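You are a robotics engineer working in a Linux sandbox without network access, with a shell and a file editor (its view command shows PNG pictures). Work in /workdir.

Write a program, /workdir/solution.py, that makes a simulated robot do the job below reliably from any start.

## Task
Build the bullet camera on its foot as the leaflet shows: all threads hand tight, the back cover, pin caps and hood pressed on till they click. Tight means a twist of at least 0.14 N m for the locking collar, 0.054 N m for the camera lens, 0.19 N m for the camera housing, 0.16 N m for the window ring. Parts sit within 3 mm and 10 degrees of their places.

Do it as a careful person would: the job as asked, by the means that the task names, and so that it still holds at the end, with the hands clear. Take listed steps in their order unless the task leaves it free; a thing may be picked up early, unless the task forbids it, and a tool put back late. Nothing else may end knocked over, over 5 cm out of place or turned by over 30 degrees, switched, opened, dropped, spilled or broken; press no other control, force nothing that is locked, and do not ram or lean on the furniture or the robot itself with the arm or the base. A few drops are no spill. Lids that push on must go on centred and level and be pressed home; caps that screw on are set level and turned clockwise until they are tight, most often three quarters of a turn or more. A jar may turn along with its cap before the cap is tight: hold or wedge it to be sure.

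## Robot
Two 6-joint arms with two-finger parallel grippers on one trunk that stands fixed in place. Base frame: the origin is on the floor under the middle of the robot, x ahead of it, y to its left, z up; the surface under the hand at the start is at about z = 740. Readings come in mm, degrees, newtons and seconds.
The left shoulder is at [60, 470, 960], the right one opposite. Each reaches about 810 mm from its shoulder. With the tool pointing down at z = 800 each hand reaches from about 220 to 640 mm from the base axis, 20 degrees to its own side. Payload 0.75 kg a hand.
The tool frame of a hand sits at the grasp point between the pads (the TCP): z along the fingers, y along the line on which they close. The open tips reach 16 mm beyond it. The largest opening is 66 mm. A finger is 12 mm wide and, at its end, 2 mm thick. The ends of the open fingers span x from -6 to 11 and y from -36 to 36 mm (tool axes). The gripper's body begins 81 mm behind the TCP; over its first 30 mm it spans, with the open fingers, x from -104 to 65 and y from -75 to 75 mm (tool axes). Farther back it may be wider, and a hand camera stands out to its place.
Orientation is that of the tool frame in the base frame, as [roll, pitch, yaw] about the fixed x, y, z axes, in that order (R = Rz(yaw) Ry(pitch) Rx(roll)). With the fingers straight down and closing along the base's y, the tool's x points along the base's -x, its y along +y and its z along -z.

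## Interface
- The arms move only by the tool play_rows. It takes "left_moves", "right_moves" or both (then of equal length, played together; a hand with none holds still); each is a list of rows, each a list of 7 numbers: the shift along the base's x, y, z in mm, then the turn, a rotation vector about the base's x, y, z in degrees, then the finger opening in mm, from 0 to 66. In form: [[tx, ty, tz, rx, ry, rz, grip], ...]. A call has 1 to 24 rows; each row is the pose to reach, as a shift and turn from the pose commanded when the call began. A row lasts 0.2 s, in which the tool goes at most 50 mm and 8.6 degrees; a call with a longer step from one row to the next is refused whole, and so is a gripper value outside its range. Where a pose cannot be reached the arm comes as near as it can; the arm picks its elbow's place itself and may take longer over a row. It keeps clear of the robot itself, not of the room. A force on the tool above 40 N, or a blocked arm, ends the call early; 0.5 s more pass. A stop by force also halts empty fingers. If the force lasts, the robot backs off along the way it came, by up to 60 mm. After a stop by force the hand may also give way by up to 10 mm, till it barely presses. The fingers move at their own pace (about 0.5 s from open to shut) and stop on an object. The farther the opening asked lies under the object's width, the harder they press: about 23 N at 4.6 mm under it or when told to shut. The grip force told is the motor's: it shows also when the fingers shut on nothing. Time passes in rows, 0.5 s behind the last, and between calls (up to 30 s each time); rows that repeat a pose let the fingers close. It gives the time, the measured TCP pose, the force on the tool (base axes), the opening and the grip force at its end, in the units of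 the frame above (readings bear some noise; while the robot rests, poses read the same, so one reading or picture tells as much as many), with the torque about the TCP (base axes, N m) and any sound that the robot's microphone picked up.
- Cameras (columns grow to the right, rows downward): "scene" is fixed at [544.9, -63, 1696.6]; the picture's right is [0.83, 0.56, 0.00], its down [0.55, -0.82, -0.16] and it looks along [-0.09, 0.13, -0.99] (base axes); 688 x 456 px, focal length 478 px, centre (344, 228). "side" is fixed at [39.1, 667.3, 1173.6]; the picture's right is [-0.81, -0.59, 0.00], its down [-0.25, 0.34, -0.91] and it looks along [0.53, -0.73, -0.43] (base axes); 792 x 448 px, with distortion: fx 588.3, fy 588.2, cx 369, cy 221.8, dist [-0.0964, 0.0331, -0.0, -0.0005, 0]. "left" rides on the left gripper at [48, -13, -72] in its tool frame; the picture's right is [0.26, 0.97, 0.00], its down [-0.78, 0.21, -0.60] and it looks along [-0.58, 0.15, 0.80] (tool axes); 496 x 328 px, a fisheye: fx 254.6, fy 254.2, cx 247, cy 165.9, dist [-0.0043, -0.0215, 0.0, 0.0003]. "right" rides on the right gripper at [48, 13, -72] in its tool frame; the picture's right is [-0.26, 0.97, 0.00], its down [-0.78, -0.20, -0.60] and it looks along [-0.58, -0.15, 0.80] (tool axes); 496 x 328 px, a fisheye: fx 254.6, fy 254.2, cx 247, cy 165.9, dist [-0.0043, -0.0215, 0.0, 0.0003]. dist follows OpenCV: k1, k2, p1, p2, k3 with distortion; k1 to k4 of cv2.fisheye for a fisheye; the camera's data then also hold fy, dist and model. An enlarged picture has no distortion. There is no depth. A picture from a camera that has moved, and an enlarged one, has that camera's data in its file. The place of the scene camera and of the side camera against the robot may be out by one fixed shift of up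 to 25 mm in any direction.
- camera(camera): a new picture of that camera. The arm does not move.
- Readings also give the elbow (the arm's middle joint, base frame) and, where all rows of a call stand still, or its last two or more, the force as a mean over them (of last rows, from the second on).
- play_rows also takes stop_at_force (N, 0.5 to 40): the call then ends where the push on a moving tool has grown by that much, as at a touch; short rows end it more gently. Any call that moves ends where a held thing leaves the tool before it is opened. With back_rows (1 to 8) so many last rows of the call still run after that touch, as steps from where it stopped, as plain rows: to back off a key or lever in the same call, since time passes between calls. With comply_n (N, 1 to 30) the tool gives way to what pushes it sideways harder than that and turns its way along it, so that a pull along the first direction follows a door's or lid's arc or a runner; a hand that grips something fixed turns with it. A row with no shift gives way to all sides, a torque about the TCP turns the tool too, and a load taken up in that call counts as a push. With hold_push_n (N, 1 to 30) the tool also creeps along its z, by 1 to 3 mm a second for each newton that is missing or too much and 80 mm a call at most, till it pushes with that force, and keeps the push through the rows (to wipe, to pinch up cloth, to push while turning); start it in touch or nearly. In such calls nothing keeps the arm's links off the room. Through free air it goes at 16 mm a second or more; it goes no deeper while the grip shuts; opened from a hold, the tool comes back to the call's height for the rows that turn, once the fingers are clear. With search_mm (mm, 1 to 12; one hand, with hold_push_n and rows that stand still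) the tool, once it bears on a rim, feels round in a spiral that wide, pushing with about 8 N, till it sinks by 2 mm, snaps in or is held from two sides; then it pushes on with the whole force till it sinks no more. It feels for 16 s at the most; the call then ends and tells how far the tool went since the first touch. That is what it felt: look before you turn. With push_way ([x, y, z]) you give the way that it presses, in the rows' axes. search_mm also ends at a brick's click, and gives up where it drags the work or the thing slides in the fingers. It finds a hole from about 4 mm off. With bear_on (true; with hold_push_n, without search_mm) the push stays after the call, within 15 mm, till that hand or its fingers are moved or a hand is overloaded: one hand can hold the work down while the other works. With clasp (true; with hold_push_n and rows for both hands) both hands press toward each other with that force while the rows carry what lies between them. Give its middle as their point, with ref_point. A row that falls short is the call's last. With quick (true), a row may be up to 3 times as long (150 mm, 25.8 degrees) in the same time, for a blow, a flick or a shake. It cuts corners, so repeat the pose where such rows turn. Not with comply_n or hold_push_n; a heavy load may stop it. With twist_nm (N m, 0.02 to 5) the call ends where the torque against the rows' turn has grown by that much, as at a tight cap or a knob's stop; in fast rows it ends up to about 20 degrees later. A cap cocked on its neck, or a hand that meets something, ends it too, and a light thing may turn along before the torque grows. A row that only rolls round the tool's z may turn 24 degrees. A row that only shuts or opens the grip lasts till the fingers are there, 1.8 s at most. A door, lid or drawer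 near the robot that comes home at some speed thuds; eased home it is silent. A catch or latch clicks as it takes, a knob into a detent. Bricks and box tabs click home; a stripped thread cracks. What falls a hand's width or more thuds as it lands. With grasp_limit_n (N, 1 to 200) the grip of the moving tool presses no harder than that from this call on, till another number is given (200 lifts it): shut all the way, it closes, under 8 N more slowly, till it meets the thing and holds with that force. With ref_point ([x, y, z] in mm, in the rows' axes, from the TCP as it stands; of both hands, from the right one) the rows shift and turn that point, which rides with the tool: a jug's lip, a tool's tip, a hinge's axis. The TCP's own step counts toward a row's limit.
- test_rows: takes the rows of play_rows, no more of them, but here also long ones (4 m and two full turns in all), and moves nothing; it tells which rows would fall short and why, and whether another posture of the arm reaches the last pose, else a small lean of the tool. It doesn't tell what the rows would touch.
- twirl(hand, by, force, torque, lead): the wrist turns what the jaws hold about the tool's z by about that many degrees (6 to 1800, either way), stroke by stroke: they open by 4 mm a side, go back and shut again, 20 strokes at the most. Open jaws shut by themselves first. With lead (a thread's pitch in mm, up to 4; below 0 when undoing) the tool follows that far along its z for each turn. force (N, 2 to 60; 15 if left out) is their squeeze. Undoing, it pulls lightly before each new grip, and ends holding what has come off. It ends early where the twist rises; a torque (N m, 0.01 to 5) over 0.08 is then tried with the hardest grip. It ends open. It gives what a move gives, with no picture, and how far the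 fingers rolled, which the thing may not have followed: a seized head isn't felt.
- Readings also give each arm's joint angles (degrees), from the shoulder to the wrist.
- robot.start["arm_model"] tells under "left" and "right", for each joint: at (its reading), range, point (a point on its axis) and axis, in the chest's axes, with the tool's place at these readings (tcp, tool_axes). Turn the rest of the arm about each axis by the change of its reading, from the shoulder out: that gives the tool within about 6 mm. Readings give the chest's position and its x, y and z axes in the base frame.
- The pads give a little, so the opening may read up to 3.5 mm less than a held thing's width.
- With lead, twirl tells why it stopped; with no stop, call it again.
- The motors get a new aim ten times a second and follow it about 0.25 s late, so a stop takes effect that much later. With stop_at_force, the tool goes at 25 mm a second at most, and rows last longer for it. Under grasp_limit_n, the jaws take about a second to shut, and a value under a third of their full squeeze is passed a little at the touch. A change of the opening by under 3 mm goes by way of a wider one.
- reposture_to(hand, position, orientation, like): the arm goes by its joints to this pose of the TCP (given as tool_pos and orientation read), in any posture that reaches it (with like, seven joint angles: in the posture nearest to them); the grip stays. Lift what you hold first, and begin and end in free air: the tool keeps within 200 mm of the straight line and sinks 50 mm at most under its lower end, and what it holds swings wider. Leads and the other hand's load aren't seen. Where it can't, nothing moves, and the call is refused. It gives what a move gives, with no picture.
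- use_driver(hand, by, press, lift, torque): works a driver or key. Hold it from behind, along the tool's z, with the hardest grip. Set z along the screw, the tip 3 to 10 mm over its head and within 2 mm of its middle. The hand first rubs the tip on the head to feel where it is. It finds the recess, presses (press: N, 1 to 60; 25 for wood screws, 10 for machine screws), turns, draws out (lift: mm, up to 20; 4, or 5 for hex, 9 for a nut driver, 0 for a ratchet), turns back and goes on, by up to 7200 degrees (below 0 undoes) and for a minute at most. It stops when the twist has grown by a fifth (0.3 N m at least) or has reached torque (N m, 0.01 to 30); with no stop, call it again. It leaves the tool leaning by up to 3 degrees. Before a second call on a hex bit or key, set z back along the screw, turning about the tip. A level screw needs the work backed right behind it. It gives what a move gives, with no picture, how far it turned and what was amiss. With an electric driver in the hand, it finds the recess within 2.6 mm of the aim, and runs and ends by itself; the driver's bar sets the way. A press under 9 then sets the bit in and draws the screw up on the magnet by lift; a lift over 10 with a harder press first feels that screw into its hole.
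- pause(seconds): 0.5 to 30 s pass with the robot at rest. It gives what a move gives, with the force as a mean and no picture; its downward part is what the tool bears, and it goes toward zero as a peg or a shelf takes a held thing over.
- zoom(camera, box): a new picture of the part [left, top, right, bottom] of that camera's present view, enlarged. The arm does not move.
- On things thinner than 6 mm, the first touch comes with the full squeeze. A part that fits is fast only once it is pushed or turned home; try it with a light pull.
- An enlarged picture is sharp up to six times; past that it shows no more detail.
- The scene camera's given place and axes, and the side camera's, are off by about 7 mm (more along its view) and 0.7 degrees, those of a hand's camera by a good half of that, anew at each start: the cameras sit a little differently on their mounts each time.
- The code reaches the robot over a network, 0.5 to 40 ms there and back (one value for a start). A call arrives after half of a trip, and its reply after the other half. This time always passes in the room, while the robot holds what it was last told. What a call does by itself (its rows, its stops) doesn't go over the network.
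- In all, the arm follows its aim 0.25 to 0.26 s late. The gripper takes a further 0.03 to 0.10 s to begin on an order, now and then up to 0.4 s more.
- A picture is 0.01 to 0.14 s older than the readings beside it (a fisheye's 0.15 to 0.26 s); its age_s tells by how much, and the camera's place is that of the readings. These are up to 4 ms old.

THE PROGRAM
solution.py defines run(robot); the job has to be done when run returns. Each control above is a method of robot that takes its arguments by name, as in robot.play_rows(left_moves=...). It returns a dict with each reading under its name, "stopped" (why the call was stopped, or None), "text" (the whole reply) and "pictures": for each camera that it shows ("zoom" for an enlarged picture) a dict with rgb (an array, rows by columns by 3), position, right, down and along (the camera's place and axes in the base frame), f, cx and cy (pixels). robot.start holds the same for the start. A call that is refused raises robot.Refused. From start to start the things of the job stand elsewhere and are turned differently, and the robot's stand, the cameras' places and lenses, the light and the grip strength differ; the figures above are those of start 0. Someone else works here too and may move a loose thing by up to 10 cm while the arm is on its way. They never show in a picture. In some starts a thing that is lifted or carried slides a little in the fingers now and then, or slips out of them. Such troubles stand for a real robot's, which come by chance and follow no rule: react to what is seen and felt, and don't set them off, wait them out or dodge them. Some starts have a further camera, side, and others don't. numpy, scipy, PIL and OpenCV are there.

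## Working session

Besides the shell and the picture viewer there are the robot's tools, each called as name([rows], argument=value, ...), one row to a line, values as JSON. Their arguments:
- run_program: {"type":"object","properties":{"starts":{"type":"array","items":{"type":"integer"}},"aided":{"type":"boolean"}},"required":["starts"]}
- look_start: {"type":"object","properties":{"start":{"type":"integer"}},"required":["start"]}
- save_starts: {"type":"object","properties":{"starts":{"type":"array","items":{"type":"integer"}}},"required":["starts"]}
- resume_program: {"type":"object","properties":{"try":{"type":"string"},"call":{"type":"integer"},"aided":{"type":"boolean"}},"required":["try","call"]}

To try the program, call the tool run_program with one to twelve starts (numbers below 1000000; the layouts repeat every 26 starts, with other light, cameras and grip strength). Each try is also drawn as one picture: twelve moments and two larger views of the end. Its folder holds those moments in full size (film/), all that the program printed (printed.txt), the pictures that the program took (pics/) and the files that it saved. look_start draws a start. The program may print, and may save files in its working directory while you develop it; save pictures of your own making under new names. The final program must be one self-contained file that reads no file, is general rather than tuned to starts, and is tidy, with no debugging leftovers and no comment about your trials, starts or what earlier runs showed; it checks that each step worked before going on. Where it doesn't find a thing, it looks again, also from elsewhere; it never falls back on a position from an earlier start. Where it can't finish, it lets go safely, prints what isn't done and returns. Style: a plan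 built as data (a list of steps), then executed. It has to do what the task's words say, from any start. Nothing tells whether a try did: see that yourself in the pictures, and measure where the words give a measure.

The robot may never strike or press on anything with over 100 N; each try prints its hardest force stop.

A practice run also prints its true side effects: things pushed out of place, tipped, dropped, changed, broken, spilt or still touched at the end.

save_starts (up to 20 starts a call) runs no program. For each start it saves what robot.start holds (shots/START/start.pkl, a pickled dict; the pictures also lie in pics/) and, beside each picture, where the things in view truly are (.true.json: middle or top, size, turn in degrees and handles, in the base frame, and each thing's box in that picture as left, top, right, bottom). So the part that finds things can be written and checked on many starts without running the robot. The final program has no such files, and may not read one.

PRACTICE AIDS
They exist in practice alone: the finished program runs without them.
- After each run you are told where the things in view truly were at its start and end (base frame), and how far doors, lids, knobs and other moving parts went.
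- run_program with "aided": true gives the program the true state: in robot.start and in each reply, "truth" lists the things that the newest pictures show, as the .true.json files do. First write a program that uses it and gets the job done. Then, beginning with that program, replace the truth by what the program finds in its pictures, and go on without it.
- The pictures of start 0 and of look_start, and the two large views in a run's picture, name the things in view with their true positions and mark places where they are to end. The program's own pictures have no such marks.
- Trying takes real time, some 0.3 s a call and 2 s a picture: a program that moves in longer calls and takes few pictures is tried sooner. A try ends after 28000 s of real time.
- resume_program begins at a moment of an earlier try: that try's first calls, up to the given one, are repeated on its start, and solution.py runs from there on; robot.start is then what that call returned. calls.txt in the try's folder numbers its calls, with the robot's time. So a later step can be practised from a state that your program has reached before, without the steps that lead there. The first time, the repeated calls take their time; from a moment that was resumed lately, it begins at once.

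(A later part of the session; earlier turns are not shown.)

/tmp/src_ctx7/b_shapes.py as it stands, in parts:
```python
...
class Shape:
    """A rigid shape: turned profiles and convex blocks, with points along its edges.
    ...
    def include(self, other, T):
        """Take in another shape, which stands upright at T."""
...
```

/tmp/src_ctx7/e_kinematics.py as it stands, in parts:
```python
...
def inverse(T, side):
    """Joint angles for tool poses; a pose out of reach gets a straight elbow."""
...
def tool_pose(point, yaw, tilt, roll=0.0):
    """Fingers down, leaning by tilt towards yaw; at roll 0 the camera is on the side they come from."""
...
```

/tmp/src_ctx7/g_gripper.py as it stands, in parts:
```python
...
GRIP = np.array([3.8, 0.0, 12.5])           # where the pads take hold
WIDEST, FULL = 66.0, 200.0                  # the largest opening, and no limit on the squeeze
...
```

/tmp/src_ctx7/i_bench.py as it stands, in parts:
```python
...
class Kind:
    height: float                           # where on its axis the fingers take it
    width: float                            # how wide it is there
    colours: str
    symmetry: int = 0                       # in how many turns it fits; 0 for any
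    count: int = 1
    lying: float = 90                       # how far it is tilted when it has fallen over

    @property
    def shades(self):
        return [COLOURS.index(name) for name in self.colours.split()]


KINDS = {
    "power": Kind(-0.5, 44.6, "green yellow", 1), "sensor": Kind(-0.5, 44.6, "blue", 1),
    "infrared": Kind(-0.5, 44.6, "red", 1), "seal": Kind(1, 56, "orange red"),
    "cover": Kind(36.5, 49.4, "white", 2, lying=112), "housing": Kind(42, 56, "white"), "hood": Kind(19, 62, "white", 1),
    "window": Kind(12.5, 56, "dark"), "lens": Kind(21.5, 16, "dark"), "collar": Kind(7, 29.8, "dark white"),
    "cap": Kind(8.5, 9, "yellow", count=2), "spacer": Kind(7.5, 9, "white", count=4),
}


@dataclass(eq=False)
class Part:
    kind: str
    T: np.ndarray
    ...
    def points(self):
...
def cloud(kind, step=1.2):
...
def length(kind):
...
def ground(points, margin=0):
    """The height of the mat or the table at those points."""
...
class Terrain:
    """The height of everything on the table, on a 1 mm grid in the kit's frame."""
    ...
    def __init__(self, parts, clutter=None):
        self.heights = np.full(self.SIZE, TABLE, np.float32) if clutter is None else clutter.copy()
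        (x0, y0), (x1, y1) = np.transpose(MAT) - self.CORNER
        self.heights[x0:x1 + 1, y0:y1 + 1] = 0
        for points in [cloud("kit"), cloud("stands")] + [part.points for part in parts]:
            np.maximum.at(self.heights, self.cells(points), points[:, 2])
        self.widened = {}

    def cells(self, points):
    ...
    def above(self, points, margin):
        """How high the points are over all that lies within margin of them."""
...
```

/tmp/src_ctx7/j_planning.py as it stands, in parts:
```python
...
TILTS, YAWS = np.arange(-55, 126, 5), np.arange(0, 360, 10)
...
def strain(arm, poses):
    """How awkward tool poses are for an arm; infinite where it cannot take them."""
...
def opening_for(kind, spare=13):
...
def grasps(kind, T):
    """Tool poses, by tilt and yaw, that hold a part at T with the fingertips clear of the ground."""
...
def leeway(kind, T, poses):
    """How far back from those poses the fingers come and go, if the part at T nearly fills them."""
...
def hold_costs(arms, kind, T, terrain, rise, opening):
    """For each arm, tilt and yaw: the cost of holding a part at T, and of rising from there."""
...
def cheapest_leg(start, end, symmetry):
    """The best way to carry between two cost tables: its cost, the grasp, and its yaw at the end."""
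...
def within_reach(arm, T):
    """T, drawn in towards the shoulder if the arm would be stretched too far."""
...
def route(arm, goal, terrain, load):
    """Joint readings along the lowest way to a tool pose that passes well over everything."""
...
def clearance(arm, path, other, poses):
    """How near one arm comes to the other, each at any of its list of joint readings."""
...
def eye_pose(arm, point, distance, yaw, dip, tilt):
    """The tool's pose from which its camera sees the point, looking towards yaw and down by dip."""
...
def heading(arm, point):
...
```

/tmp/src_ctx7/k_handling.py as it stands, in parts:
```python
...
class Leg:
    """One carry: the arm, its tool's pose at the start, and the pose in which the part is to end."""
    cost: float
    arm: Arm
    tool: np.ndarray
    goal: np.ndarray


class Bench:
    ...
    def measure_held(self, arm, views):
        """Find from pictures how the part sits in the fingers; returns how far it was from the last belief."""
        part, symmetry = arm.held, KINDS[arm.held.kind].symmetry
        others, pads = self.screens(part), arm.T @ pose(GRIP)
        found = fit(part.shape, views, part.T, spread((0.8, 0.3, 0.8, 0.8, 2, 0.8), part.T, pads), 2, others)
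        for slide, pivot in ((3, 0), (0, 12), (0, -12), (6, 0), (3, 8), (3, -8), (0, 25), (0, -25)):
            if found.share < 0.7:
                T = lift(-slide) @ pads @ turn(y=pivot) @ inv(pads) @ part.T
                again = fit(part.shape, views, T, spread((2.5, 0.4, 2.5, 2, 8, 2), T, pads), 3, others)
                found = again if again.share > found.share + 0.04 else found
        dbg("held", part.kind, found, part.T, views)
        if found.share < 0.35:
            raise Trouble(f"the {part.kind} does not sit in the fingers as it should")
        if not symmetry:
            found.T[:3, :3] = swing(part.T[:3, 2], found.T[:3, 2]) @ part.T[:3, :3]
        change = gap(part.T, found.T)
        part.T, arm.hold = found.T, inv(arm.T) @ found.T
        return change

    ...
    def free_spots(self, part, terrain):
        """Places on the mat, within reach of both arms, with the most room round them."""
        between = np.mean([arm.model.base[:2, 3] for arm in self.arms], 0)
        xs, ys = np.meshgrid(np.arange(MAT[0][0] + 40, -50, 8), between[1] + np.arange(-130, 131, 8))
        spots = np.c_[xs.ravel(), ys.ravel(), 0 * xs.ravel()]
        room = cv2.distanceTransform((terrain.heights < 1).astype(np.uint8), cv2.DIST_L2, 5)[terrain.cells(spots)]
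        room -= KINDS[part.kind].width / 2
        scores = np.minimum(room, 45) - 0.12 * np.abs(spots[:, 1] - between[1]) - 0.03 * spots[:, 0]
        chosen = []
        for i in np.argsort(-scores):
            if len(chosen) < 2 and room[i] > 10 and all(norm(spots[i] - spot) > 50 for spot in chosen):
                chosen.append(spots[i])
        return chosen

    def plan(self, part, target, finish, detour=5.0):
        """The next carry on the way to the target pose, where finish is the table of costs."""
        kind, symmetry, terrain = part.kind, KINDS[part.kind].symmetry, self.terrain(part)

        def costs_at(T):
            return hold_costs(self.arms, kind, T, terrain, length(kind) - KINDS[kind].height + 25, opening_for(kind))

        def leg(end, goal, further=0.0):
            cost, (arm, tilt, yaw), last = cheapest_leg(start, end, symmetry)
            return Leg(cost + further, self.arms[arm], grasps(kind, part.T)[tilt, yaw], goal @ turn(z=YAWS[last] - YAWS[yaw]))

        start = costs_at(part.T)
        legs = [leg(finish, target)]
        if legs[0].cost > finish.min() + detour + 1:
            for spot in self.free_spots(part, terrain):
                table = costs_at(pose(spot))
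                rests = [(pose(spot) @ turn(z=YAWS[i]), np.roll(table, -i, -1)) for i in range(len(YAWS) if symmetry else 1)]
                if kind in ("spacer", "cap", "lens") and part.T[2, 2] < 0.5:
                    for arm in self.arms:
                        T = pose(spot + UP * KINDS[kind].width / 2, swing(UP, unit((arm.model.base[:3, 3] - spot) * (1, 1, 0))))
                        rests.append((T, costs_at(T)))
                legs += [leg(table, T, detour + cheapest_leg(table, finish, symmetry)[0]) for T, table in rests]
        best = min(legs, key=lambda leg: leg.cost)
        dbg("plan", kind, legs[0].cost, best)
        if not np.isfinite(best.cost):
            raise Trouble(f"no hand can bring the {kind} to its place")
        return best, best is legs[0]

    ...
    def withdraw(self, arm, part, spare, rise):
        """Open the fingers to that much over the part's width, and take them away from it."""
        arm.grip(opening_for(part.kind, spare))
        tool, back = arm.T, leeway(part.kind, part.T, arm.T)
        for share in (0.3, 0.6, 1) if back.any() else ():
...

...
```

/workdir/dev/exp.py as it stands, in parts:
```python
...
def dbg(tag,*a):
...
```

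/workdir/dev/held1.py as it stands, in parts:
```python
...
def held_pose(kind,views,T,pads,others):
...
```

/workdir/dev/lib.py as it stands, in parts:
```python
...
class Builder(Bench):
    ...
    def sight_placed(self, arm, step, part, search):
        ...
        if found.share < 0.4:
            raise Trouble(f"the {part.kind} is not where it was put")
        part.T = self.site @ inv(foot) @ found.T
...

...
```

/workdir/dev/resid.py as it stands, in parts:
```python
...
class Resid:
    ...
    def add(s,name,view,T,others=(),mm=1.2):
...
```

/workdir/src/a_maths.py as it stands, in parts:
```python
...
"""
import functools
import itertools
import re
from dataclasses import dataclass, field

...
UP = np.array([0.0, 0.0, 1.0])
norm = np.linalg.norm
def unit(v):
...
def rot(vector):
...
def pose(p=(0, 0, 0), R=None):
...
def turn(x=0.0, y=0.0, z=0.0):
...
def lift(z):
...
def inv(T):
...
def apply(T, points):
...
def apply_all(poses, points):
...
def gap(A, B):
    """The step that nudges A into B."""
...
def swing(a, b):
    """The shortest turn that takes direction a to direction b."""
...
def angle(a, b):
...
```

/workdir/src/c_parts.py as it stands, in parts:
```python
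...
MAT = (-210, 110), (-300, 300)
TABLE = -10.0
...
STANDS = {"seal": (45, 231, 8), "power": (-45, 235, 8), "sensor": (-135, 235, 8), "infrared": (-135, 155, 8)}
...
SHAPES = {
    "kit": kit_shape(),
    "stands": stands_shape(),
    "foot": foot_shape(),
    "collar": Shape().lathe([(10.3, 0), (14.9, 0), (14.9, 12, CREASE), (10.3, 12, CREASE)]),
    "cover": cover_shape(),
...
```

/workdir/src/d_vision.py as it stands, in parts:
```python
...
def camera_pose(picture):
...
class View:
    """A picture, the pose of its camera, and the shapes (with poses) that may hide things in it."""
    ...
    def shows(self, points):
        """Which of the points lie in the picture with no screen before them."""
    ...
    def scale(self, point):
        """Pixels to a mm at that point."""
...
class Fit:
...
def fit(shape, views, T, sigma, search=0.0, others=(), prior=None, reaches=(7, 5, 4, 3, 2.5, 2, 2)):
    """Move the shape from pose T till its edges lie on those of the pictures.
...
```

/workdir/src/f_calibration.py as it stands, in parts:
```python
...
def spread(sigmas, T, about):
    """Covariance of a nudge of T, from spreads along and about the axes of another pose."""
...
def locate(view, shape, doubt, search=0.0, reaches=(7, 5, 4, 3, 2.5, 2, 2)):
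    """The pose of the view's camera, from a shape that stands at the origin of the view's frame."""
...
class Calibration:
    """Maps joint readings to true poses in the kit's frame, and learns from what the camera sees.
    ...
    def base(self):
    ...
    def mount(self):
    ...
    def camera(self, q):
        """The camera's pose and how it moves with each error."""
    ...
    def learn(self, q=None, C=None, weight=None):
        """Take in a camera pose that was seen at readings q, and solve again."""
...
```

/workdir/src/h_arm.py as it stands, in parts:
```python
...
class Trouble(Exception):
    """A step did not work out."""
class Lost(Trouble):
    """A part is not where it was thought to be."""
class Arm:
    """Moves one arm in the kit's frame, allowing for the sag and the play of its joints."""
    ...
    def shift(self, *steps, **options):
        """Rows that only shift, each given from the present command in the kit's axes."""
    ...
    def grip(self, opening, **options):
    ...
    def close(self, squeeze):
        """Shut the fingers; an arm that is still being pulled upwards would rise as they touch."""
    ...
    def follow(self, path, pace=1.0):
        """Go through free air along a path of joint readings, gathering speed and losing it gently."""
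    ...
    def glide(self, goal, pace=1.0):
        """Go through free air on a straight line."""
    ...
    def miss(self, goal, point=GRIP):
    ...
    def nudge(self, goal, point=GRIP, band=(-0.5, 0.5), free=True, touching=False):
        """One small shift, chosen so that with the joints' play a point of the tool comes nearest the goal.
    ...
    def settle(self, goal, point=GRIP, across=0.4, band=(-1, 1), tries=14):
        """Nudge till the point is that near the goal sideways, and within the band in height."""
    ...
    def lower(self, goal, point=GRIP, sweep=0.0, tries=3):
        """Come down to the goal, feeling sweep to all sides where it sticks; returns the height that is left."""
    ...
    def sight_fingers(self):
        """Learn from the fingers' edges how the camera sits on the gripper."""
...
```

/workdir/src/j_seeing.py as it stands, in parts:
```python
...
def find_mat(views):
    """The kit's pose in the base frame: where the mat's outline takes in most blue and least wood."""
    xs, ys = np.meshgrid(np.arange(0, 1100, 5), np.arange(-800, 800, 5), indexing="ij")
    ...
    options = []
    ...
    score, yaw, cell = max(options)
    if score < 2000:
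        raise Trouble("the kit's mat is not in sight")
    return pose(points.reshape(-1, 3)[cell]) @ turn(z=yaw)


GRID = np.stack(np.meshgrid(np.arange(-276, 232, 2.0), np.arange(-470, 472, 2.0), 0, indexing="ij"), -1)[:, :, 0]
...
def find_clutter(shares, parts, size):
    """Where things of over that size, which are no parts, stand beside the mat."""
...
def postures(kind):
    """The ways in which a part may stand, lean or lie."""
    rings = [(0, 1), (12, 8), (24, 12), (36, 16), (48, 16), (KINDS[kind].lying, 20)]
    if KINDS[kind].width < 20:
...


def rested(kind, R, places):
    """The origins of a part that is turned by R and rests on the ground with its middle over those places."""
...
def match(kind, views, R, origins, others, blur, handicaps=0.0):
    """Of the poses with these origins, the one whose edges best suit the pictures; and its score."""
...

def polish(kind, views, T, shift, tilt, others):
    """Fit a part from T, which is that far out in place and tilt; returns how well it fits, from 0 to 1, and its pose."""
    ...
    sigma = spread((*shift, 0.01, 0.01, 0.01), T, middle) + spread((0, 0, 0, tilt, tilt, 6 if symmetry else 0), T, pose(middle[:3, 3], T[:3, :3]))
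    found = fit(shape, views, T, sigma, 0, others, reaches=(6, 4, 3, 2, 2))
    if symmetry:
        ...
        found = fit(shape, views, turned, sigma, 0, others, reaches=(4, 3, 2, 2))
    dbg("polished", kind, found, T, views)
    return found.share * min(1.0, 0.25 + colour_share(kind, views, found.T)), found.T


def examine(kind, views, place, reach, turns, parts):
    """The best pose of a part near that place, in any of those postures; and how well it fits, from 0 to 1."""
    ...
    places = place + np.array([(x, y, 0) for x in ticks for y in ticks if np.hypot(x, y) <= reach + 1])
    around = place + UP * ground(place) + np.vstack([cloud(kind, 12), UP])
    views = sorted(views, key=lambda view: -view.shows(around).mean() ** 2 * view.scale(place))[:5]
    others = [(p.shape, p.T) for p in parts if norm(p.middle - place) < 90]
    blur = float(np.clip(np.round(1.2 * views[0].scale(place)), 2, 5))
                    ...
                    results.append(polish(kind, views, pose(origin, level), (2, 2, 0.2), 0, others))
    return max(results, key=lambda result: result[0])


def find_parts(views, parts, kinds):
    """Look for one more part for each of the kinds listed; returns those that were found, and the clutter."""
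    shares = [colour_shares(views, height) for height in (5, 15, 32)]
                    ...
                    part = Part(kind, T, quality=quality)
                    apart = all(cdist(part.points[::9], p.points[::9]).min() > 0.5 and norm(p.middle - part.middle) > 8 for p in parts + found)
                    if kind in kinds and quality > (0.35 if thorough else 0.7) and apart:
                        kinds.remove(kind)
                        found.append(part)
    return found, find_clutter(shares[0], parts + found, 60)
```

```bash
cd /workdir; rm src/k_handling.py
cat > src/k1_bench.py <<'E'
# ---------------------------------------------------------------- both arms at the table

class Bench:
    """The two arms and what is known of the things before them."""

    def __init__(self, robot):
        self.robot = robot
        self.sounds = []
        self.arms = [Arm(robot, hand, self.sounds) for hand in ("left", "right")]
        self.parts = [Part("foot", pose(), fitted=True)]
        self.clutter = None
        self.site = pose()                  # where the foot stands

    def other(self, arm):
        return self.arms[arm is self.arms[0]]

    def terrain(self, *without):
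        return Terrain([p for p in self.parts if p not in without and all(p is not arm.held for arm in self.arms)], self.clutter)

    def screens(self, *parts, reach=110):
        """What may hide those parts."""
        for arm in self.arms:
            if arm.held:
                arm.held.T = arm.T @ arm.hold
        return [(p.shape, p.T) for p in self.parts if p not in parts and norm(p.middle - parts[-1].middle) < reach]

    def travel(self, arm, goal, polite=False):
        """Go over everything to a pose of the tool; unless polite, have the other arm get out of the way."""
        load = apply(arm.hold, cloud(arm.held.kind, 4)) if arm.held else np.zeros((0, 3))
        path, other = route(arm, goal, self.terrain(), load), self.other(arm)
        swept = np.vstack([np.linspace(a, b, 2 + int(np.abs(b - a).max() / 5)) for a, b in zip([arm.q, *path], path)])
        if not polite and clearance(arm, swept, other, [other.q]) < 115:
            self.park(other)
        arm.follow(path)

    def park(self, arm):
        if np.abs(arm.q - arm.park).max() > 4:
            self.travel(arm, arm.model.tool(arm.park), polite=True)

    def watch(self, arm, poses):
        """Have the other hand look at the foot from the side, clear of this arm at those poses of its tool."""
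        other, point, work = self.other(arm), self.site[:3, 3] + 85 * UP, arm.model.joints(np.array(poses))
        options = np.array(list(itertools.product((270, 300, 330), (0, -12, -24, 12), (17, 23, 29), (10, 20, 30))))
        eyes = np.array([eye_pose(other, point, distance, heading(other, point) + other.side * yaw, dip, tilt)
                         for distance, yaw, dip, tilt in options])
        joints = other.model.joints(eyes)
        costs = strain(other, eyes) + np.abs(options - (270, 0, 17, 30)) @ (0.01, 0.03, 0.06, 0.02)
        costs += (np.abs(joints - other.q).max(1) > 4) + 20 * (self.terrain().room(lift(-12) @ eyes, int(WIDEST)) < 12)
        for i in np.argsort(costs)[:np.isfinite(costs).sum()]:
            if clearance(other, [joints[i]], arm, work) > 125:
                if np.abs(joints[i] - other.q).max() > 4:
                    other.opening = WIDEST
                    self.travel(other, eyes[i], polite=True)
                    self.sight(other)
                return
        self.park(other)

    def sight(self, arm, search=12):
        """Take a wide picture, and learn from the mat and its fixtures where the hand truly is."""
        arm.shift(np.zeros(3))
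        view, found = arm.view(), []
        shape = landmarks(tuple(p.kind for p in self.parts if p.on_stand and p is not arm.held))
        believed, doubt = view.T, 4 * arm.model.doubt(view.q) + np.diag([1, 1, 0, 0, 0, 0.1]) ** 2
        if arm.held:
            view.screens.append((arm.held.shape, arm.T @ arm.hold))
        for roll in (0, -2.5, 2.5, -5, 5)[:1 + 4 * (search > 20)]:
            view.T = believed @ turn(z=roll)
            found.append(locate(view, shape, doubt, search, (10, 8, 6, 5, 4, 3, 2.5, 2, 2)))
            if found[-1].share > 0.75:
                break
        best = max(found, key=lambda f: f.share)
        dbg("sight", arm.hand, best.share, best.count, gap(believed, best.T))
        view.T, view.slop = believed, (0.4, 0.4)
        if best.share > 0.5 and best.count > 60:
            arm.model.learn(view.q, best.T, best.weight)
            view.T = best.T
        return view
E
cat > src/k2_finding.py <<'E'
# ---------------------------------------------------------------- looking for the parts

# Where the left hand looks from (place, yaw and tilt of the tool); the right hand's looks are their mirror images.
LOOKS = (((-235, 130, 190), -10, -12), ((-120, 120, 150), -55, 0), ((-190, 230, 170), -80, 0), ((-225, 300, 190), 0, -10),
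         ((-50, 300, 170), -10, 0), ((10, 200, 170), -20, 8), ((-40, 170, 130), -70, 15), ((-130, 20, 140), -10, 15),
         ((-35, 35, 175), -45, 30))


class Finder(Bench):
    """Finds the mat and the parts that lie about on it."""

    def find_kit(self):
        """Put both arms' models into the frame of the mat."""
        for x, y, z in ((320, 240, 1000), (400, 200, 1080), (280, 330, 1080)):
            views = []
            for arm in self.arms:
                arm.follow([inverse(inv(arm.shoulder) @ tool_pose((x, y * arm.side, z), -20 * arm.side, 0), arm.side)])
            for arm in self.arms:
                arm.shift(np.zeros(3))
                views.append(arm.view())
            picture = self.robot.camera(camera="scene")["pictures"]["scene"]
            kit = find_mat(views + [View(picture, camera_pose(picture))])
            if kit is not None:
                break
        else:
            raise Trouble("the kit's mat is not in sight")
        for arm in self.arms:
            arm.model = Calibration(arm.side, inv(kit) @ arm.shoulder, arm.mount0)
            arm.follow([arm.park])
        self.parts += [Part(kind, pose(at)) for kind, at in STANDS.items()]

    def look_round(self, arm, stray):
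        """Pictures of this arm's half of the mat, from places that stray that far from the usual ones."""
        views, terrain, mirror = [], self.terrain(), (1, arm.side, 1)
        for i, (point, yaw, tilt) in enumerate(LOOKS):
            new = len(arm.model.sightings) < 2
            T = tool_pose(np.add(point, stray) * mirror, yaw * arm.side, tilt)
            while terrain.room(lift(-35) @ within_reach(arm, T)[None], int(WIDEST)) < 12:
                T = lift(10) @ T
            arm.opening = 40 if new and i == 1 else WIDEST
            self.travel(arm, within_reach(arm, T))
            if new:
                arm.shift(np.zeros(3))
                arm.sight_fingers()
            views.append(self.sight(arm, 60 if new else 12))
        self.park(arm)
        return views

    def viewpoints(self, part):
        """Two arms and poses of their tools that show the part from near by, from different sides."""
        point, terrain, around, options = part.middle, self.terrain(), self.terrain(part), []
        grid = np.array(list(itertools.product((140, 180, 230), range(-120, 121, 15), (-15, 0, 15, 30))))
        for arm in self.arms:
            eyes = np.array([eye_pose(arm, point, distance + KINDS[part.kind].width / 2, heading(arm, point) + yaw, 54 - tilt, tilt)
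                             for distance, yaw, tilt in grid])
            rays = unit(apply_all(eyes, arm.model.mount[None, :3, 3]) - point)
            hidden = (around.above(point + rays * np.arange(6, 130, 2)[:, None], 3) < 0).any(1)
            costs = strain(arm, eyes) + grid[:, 0] / 30 + np.abs(grid[:, 2] - 10) / 20 + 8 * hidden
            costs[terrain.room(lift(-12) @ eyes, int(WIDEST)) < 12] = np.inf
            options += [(cost, arm, eye, ray[0]) for cost, eye, ray in zip(costs, eyes, rays) if np.isfinite(cost)]
        options = sorted(options, key=lambda option: option[0])[:150]
        if len(options) < 2:
            return []
        pair = min(itertools.combinations(options, 2),
                   key=lambda pair: pair[0][0] + pair[1][0] + 8 * max(0.0, pair[0][3] @ pair[1][3] - 0.55))
        return [option[1:3] for option in pair]

    def inspect(self, part):
        """Settle from two close pictures how a part lies; returns whether it is there at all."""
        views = []
        for arm, eye in self.viewpoints(part):
            arm.opening = WIDEST
            self.travel(arm, eye)
            wide = self.sight(arm)
            views.append(arm.view(part.middle, 32 + KINDS[part.kind].width))
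            views[-1].T, views[-1].slop = wide.T @ inv(camera_pose(wide.lens)) @ camera_pose(views[-1].lens), (0.5, 0.5)
        if views:
            part.quality, part.T = examine(part.kind, views, part.middle * (1, 1, 0), 5 + 0.1 * KINDS[part.kind].width,
                                           [part.T[:3, :3], *postures(part.kind)], [p for p in self.parts if p is not part])
            dbg("inspected", part.kind, Fit(part.T, part.quality, 0, None, np.zeros((2, 3))), part.T, views)
        return part.quality > 0.45

    def missing(self):
        return [name for name, kind in KINDS.items() for _ in range(kind.count - sum(p.kind == name for p in self.parts))]

    def survey(self, attempt=0):
        """Look over the whole mat: check the parts that are known, and find those that are not."""
        stray = 12 * min(attempt, 3) * (rot(UP * 130 * attempt)[:, 0] + UP / 2)
        views, mistaken = [view for arm in self.arms for view in self.look_round(arm, stray)], []
        for part in [p for p in self.parts if not p.fitted]:
            quality, _ = polish(part.kind, nearest_views(views, part.kind, part.middle), part.T, (1, 1, 0.5), 1, self.screens(part))
            dbg("checked", part.kind, quality)
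            if quality < 0.45:
                self.parts.remove(part)
        for _ in range(4):
            found, self.clutter = find_parts(views, self.parts, self.missing(), mistaken)
            self.parts += found
            dbg("found", *found)
            doubted = [part for part in found if part.quality < 0.75 or angle(part.T[:3, 2], UP) > 3]
            wrong = [part for part in doubted if not self.inspect(part)]
            self.parts, mistaken = [p for p in self.parts if p not in wrong], mistaken + wrong
            if not wrong:
                break
E
cat > src/k3_handling.py <<'E'
# ---------------------------------------------------------------- handling parts

@dataclass
class Leg:
    """One carry: the arm, its tool's pose at the start, and the pose in which the part is to end."""
    cost: float
    arm: Arm
    tool: np.ndarray
    goal: np.ndarray
    last: bool = False


class Handler(Finder):
    """Takes parts up and sets them down."""

    def free_spots(self, part, terrain):
        """Places on the mat, within reach of both arms, with the most room round them."""
        between = np.mean([arm.model.base[:2, 3] for arm in self.arms], 0)
        xs, ys = np.meshgrid(np.arange(MAT[0][0] + 40, -50, 8), between[1] + np.arange(-130, 131, 8))
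        spots = np.c_[xs.ravel(), ys.ravel(), 0 * xs.ravel()]
        room = cv2.distanceTransform((terrain.heights < 1).astype(np.uint8), cv2.DIST_L2, 5)[terrain.cells(spots)]
        room -= KINDS[part.kind].width / 2
        scores = np.minimum(room, 45) - 0.12 * np.abs(spots[:, 1] - between[1]) - 0.03 * spots[:, 0]
        chosen = []
        for i in np.argsort(-scores):
            if len(chosen) < 2 and room[i] > 10 and all(norm(spots[i] - spot) > 50 for spot in chosen):
                chosen.append(spots[i])
        return chosen

    def rests(self, part, terrain):
        """The poses in which a part can be laid down to be taken anew, the upright ones first."""
        if part.kind in STANDS:
            return [pose(STANDS[part.kind])]
        turns = [np.eye(3)] + [rot(rot(UP * yaw)[:, 0] * KINDS[part.kind].lying[0]) for yaw in range(0, 360, 45)]
        spots = np.array(self.free_spots(part, terrain))
        return [pose(origin, R) for R in turns for origin in rested(part.kind, R, spots)] if len(spots) else []

    def plan(self, part, target, finish):
        """The next carry on the way to the target pose, where finish is the table of costs."""
        kind, symmetry, terrain = part.kind, KINDS[part.kind].symmetry, self.terrain(part)

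        def costs_at(T):
            return hold_costs(self.arms, kind, T, terrain, length(kind) - KINDS[kind].height + 25, opening_for(kind))

        def leg(goal, end, further):
            cost, (arm, tilt, yaw), last = cheapest_leg(start, end, symmetry)
            tool = grasps(kind, part.T)[tilt, yaw]
            return Leg(cost + further, self.arms[arm], tool, goal @ turn(z=YAWS[last] - YAWS[yaw]), end is finish)

        start, stops = costs_at(part.T), [(target, finish, 0.0)]
        best = leg(*stops[0])
        for T in self.rests(part, terrain):
            detour = KINDS[kind].detour * (1 if T[2, 2] > 0.99 else 1.5)
            if best.cost > finish.min() + detour + 1:
                table, onward = costs_at(T), list(stops)
                for i in range(len(YAWS) // symmetry if symmetry and T[2, 2] > 0.99 else 1):
                    turned = np.roll(table, -i, -1)
                    further = detour + min(cheapest_leg(turned, end, symmetry)[0] + rest for _, end, rest in onward)
                    best = min(best, leg(T @ turn(z=YAWS[i]), turned, further), key=lambda leg: leg.cost)
                    if T[2, 2] > 0.99 and not symmetry:
                        stops.append((T, turned, further))
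        dbg("plan", kind, best)
        return best

    def close_look(self, arm, part):
        """Correct the pose of a part that lies before the fingers."""
        self.sight(arm)
        view = arm.view(part.middle, 20 + 0.6 * max(KINDS[part.kind].width, length(part.kind)))
        upright = part.T[2, 2] > 0.999
        for search in (4, 12):
            quality, T = polish(part.kind, [view], part.T, (3, 3, 0.7), 0.5 if upright else 2, self.screens(part), search)
            dbg("seen", part.kind, Fit(T, quality, 0, None, np.zeros((1, 3))), part.T, [view])
            if quality > 0.45:
                part.T = T
                return
        raise Lost(f"the {part.kind} is not where it was")

    def pick(self, part, leg):
        """Take the part as the leg says; returns False if it has to be planned anew."""
        arm, kind, grasp, before = leg.arm, KINDS[part.kind], inv(part.T) @ leg.tool, part.T
        up = unit(UP - leg.tool[:3, 1] * leg.tool[2, 1])
        over = ((part.points - apply(leg.tool, GRIP)) @ up).max() + 6
        arm.opening = opening_for(part.kind)
        self.travel(arm, within_reach(arm, pose(up * (over + 6)) @ leg.tool @ lift(-12)))
        self.close_look(arm, part)
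        change = gap(before, part.T)
        if norm(change[:3]) > 6 or norm(change[3:]) > 10:
            return False
        tool = part.T @ grasp
        point, back = apply(tool, GRIP), leeway(part.kind, part.T, tool)
        if back.any():
            arm.glide(pose(back + up * (over + 3)) @ tool)
            arm.glide(pose(back + up * 4) @ tool)
            arm.settle(point + back + UP, across=0.6)
            for share in (0.7, 0.45, 0.2):
                arm.nudge(point + share * back + UP)
        elif arm.opening - kind.width < 11:
            arm.glide(pose(up * (over + 3)) @ tool)
            arm.settle(point + up * over, across=0.6, band=(-1.5, 3))
            if up[2] < 0.995:
                arm.glide(pose(up * 4) @ tool)
            arm.lower(point + 3 * up)
        else:
            arm.glide(pose(up * 4) @ tool)
        if arm.settle(point, across=0.8, band=(-0.9, 0.9)):
            arm.close(FULL)
            dbg("closed", arm.width, -arm.miss(point))
        if not kind.width - 4 < arm.width < kind.width + 1:
            self.withdraw(arm, part, 13, over + 10)
            return False
        arm.held, arm.hold = part, inv(arm.T) @ part.T
        arm.hold[:3, :3] = swing(arm.hold[:3, 2], arm.hold[:3, 2] * (1, 0, 1)) @ arm.hold[:3, :3]
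        arm.hold[1, 3] = 0
        arm.glide(within_reach(arm, lift(20) @ arm.T))
        return True

    def measure_held(self, arm, views):
        """Find from pictures how the part sits in the fingers."""
        part = arm.held
        others = self.screens(part)
        found = held_pose(part.kind, views, part.T, arm.T @ pose(GRIP), others)
        dbg("held", part.kind, found, part.T, views)
        if found.share < 0.3:
            raise Trouble(f"the {part.kind} does not sit in the fingers as it should")
        if not KINDS[part.kind].symmetry:
            found.T[:3, :3] = swing(part.T[:3, 2], found.T[:3, 2]) @ part.T[:3, :3]
        part.T, arm.hold = found.T, inv(arm.T) @ found.T

    def withdraw(self, arm, part, spare, rise):
        """Open the fingers to that much over the part's width, and take them away from it."""
        arm.grip(opening_for(part.kind, spare))
        tool, back = arm.T, leeway(part.kind, part.T, arm.T)
        for share in (0.3, 0.6, 1) if back.any() else ():
            arm.nudge(apply(tool, GRIP) + share * back)
        arm.glide(within_reach(arm, pose(back + rise * unit(UP - tool[:3, 1] * tool[2, 1])) @ tool))

    def let_go(self, arm, spare, rise):
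        part, arm.held = arm.held, None
        part.T = arm.T @ arm.hold
        self.withdraw(arm, part, spare, rise)

    def set_down(self, arm, goal):
        part = arm.held
        self.travel(arm, lift(14) @ goal @ inv(arm.hold))
        self.sight(arm)
        middle = apply(arm.T @ arm.hold, UP * length(part.kind) / 2)
        with contextlib.suppress(Trouble):
            self.measure_held(arm, [arm.view(middle, 16 + 0.55 * max(KINDS[part.kind].width, length(part.kind)))])
        if np.isfinite(strain(arm, goal @ inv(arm.hold))):
            arm.glide(lift(5) @ goal @ inv(arm.hold))
        point = arm.hold[:3, 3]
        if part.kind in STANDS:
            arm.settle(goal[:3, 3] + 4 * UP, point, across=0.8, band=(-2, 2))
        arm.lower(np.r_[apply(arm.T, point)[:2], goal[2, 3] - 0.5], point)
        self.let_go(arm, 16, length(part.kind) - KINDS[part.kind].height + 20)
        part.T = pose((*part.T[:2, 3], goal[2, 3]), swing(part.T[:3, 2], goal[:3, 2]) @ part.T[:3, :3])
        if goal[2, 2] < 0.99 and not self.inspect(part):
            raise Lost(f"the {part.kind} has rolled away")

    def put_aside(self, arm):
        """Lay the held part down in the easiest way."""
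        part, terrain = arm.held, self.terrain()
        goals = np.array([T @ turn(z=yaw) for T in self.rests(part, terrain) for yaw in YAWS])
        tools = goals @ inv(arm.hold)
        costs = strain(arm, tools) + 4 * (goals[:, 2, 2] < 0.99) + 3 * (1 + tools[:, 2, 2])
        costs += 20 * (terrain.room(lift(1) @ tools, opening_for(part.kind, 16)) == 0)
        if not np.isfinite(costs).any():
            raise Trouble(f"the {part.kind} cannot be laid down")
        self.set_down(arm, goals[costs.argmin()])
E
python - <<'E'
def sub(f,a,b,n=1):
    s=open(f).read(); assert a in s,(f,a); open(f,'w').write(s.replace(a,b) if n==0 else s.replace(a,b,n))
sub('src/a_maths.py','import functools\n','import contextlib\nimport functools\n')
sub('src/a_maths.py','import dataclass, field','import dataclass')
f='src/i_bench.py'
sub(f,"    lying: float = 90                       # how far it is tilted when it has fallen over\n","    lying: tuple = (90,)                    # how far it is tilted when it has fallen over\n    detour: float = 5                       # what it costs to stand it down on the way\n")
sub(f,'2, lying=112)','2, lying=(47, 112), detour=12)')
sub(f,'"lens": Kind(21.5,','"lens": Kind(20,')
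sub(f,'''    @property
    def middle(self):
        return apply(self.T, UP * length(self.kind) / 2)
''','''    @property
    def middle(self):
        return apply(self.T, UP * length(self.kind) / 2)

    @property
    def on_stand(self):
        return self.kind in STANDS and norm(gap(self.T, pose(STANDS[self.kind]))) < 2.5


@functools.lru_cache(None)
def landmarks(stocked):
    """The mat and its fixtures, with those kinds of parts on their stands."""
    shape = Shape().include(SHAPES["kit"], pose()).include(SHAPES["foot"], pose())
    for kind in stocked:
        shape.include(SHAPES[kind], pose(STANDS[kind]))
    return shape
''')
sub(f,'''        self.heights = np.full(self.SIZE, TABLE, np.float32) if clutter is None else clutter.copy()
''','''        self.heights = np.full(self.SIZE, TABLE, np.float32)
        for corner in itertools.product((0, 1), (0, 1), [0]) if clutter is not None else ():
            self.heights[self.cells(clutter + corner)] = 70
''')
f='src/j_seeing.py'
sub(f,'''    if score < 2000:
        raise Trouble("the kit's mat is not in sight")
    return pose(points.reshape(-1, 3)[cell]) @ turn(z=yaw)''','''    return pose(points.reshape(-1, 3)[cell]) @ turn(z=yaw) if score > 2000 else None''')
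sub(f,'takes in most blue and least wood."""','takes in most blue and least wood; or None."""')
sub(f,'(KINDS[kind].lying, 20)]','(KINDS[kind].lying[-1], 20)]')
sub(f,'def polish(kind, views, T, shift, tilt, others):','def polish(kind, views, T, shift, tilt, others, search=0):')
sub(f,'found = fit(shape, views, T, sigma, 0, others, reaches=(6, 4, 3, 2, 2))','found = fit(shape, views, T, sigma, search, others, reaches=(8, 6, 4, 3, 2, 2)[views[0].scale(T[:3, 3]) < 2.5:])')
sub(f,'''    dbg("polished", kind, found, T, views)
''','')
sub(f,'''def examine(kind''','''def held_pose(kind, views, T, pads, others):
    """Fit a part that was last known at T, and may have slid between the pads or turned about them."""

    def settled(start):
        found = fit(SHAPES[kind], views, start, spread((1.5, 0.4, 1.5, 1, 3, 1), start, pads), 0, others, reaches=(7, 5, 4, 3, 2.5, 2))
        step = gap(pads, found.T @ inv(T) @ pads)
        return found.share - 0.008 * norm(step[:3]) - 0.003 * norm(step[3:]), found

    results = [settled(T)]
    if results[0][0] < 0.8:
        ticks, options = np.arange(-7, 7.1, 0.7), []
        slides = np.array([(x, y, z) for x in ticks for y in (-0.6, 0, 0.6) for z in ticks if np.hypot(x, z) < 8])
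        for pivot in (0, -5, 5, -10, 10, -16, 16, -23, 23, -30, 30):
            P = pads @ turn(y=pivot) @ inv(pads) @ T
            handicaps = 0.004 * norm(slides, axis=1) + 0.001 * abs(pivot)
            options.append(match(kind, views, P[:3, :3], P[:3, 3] + slides @ pads[:3, :3].T, others, 5, handicaps))
        results += [settled(P) for _, P in sorted(options, key=lambda option: -option[0])[:3]]
    return max(results, key=lambda result: result[0])[1]


def nearest_views(views, kind, place):
    """The five pictures that show a part at that place best."""
    around = place * (1, 1, 0) + UP * ground(place) + np.vstack([cloud(kind, 12), UP])
    return sorted(views, key=lambda view: -view.shows(around).mean() ** 2 * view.scale(place))[:5]


def examine(kind''')
sub(f,'''    around = place + UP * ground(place) + np.vstack([cloud(kind, 12), UP])
    views = sorted(views, key=lambda view: -view.shows(around).mean() ** 2 * view.scale(place))[:5]
    others''','''    views = nearest_views(views, kind, place)
    others''')
sub(f,'''    return max(results, key=lambda result: result[0])


def find_parts(views, parts, kinds):
    """Look for one more part for each of the kinds listed; returns those that were found, and the clutter."""''','''    quality, T = max(results, key=lambda result: result[0])
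    witnesses = sum(view.shows(apply(T, [UP * length(kind) / 2]))[0] for view in views)
    return quality * (1 if witnesses > 1 else 0.72), T


def find_parts(views, parts, kinds, mistaken):
    """Look for one more part for each of the kinds listed; returns those that were found, and the clutter."""''')
sub(f,'''for p in parts + found)
''','''for p in parts + found)
                    apart &= all(p.kind != kind or norm((p.middle - part.middle)[:2]) > 10 for p in mistaken)
''')
sub(f,'return found, find_clutter(shares[0], parts + found, 60)','return found, GRID[find_clutter(shares[0], parts + found, 60)]')
E
sed -n '/^def find_parts/,$p' src/j_seeing.py
```

```text
def find_parts(views, parts, kinds, mistaken):
    """Look for one more part for each of the kinds listed; returns those that were found, and the clutter."""
    shares = [colour_shares(views, height) for height in (5, 15, 32)]
    kinds, found = list(kinds), []
    for small, thorough in itertools.product((False, True), repeat=2):
        for kind in KINDS:
            if kind in kinds and small == (KINDS[kind].width < 20):
                known = parts + found
                clutter = np.uint8(find_clutter(shares[0], known, 60 if small else 120))
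                taken = FIXTURES | footprints(known, 4) | (cv2.dilate(clutter, disc(6)) > 0)
                places = seeds(kind, shares, taken)[:(4 if thorough else 8) + 4 * kinds.count(kind)]
                turns = postures(kind)[:None if thorough else 1]
                reach = 4 + 0.35 * KINDS[kind].width
                results = [examine(kind, views, place, reach, turns, known) for place in places]
                for quality, T in sorted(results, key=lambda result: -result[0]):
                    part = Part(kind, T, quality=quality)
                    apart = all(cdist(part.points[::9], p.points[::9]).min() > 0.5 and norm(p.middle - part.middle) > 8 for p in parts + found)
                    apart &= all(p.kind != kind or norm((p.middle - part.middle)[:2]) > 10 for p in mistaken)
                    if kind in kinds and quality > (0.35 if thorough else 0.7) and apart:
                        kinds.remove(kind)
                        found.append(part)
    return found, GRID[find_clutter(shares[0], parts + found, 60)]
```

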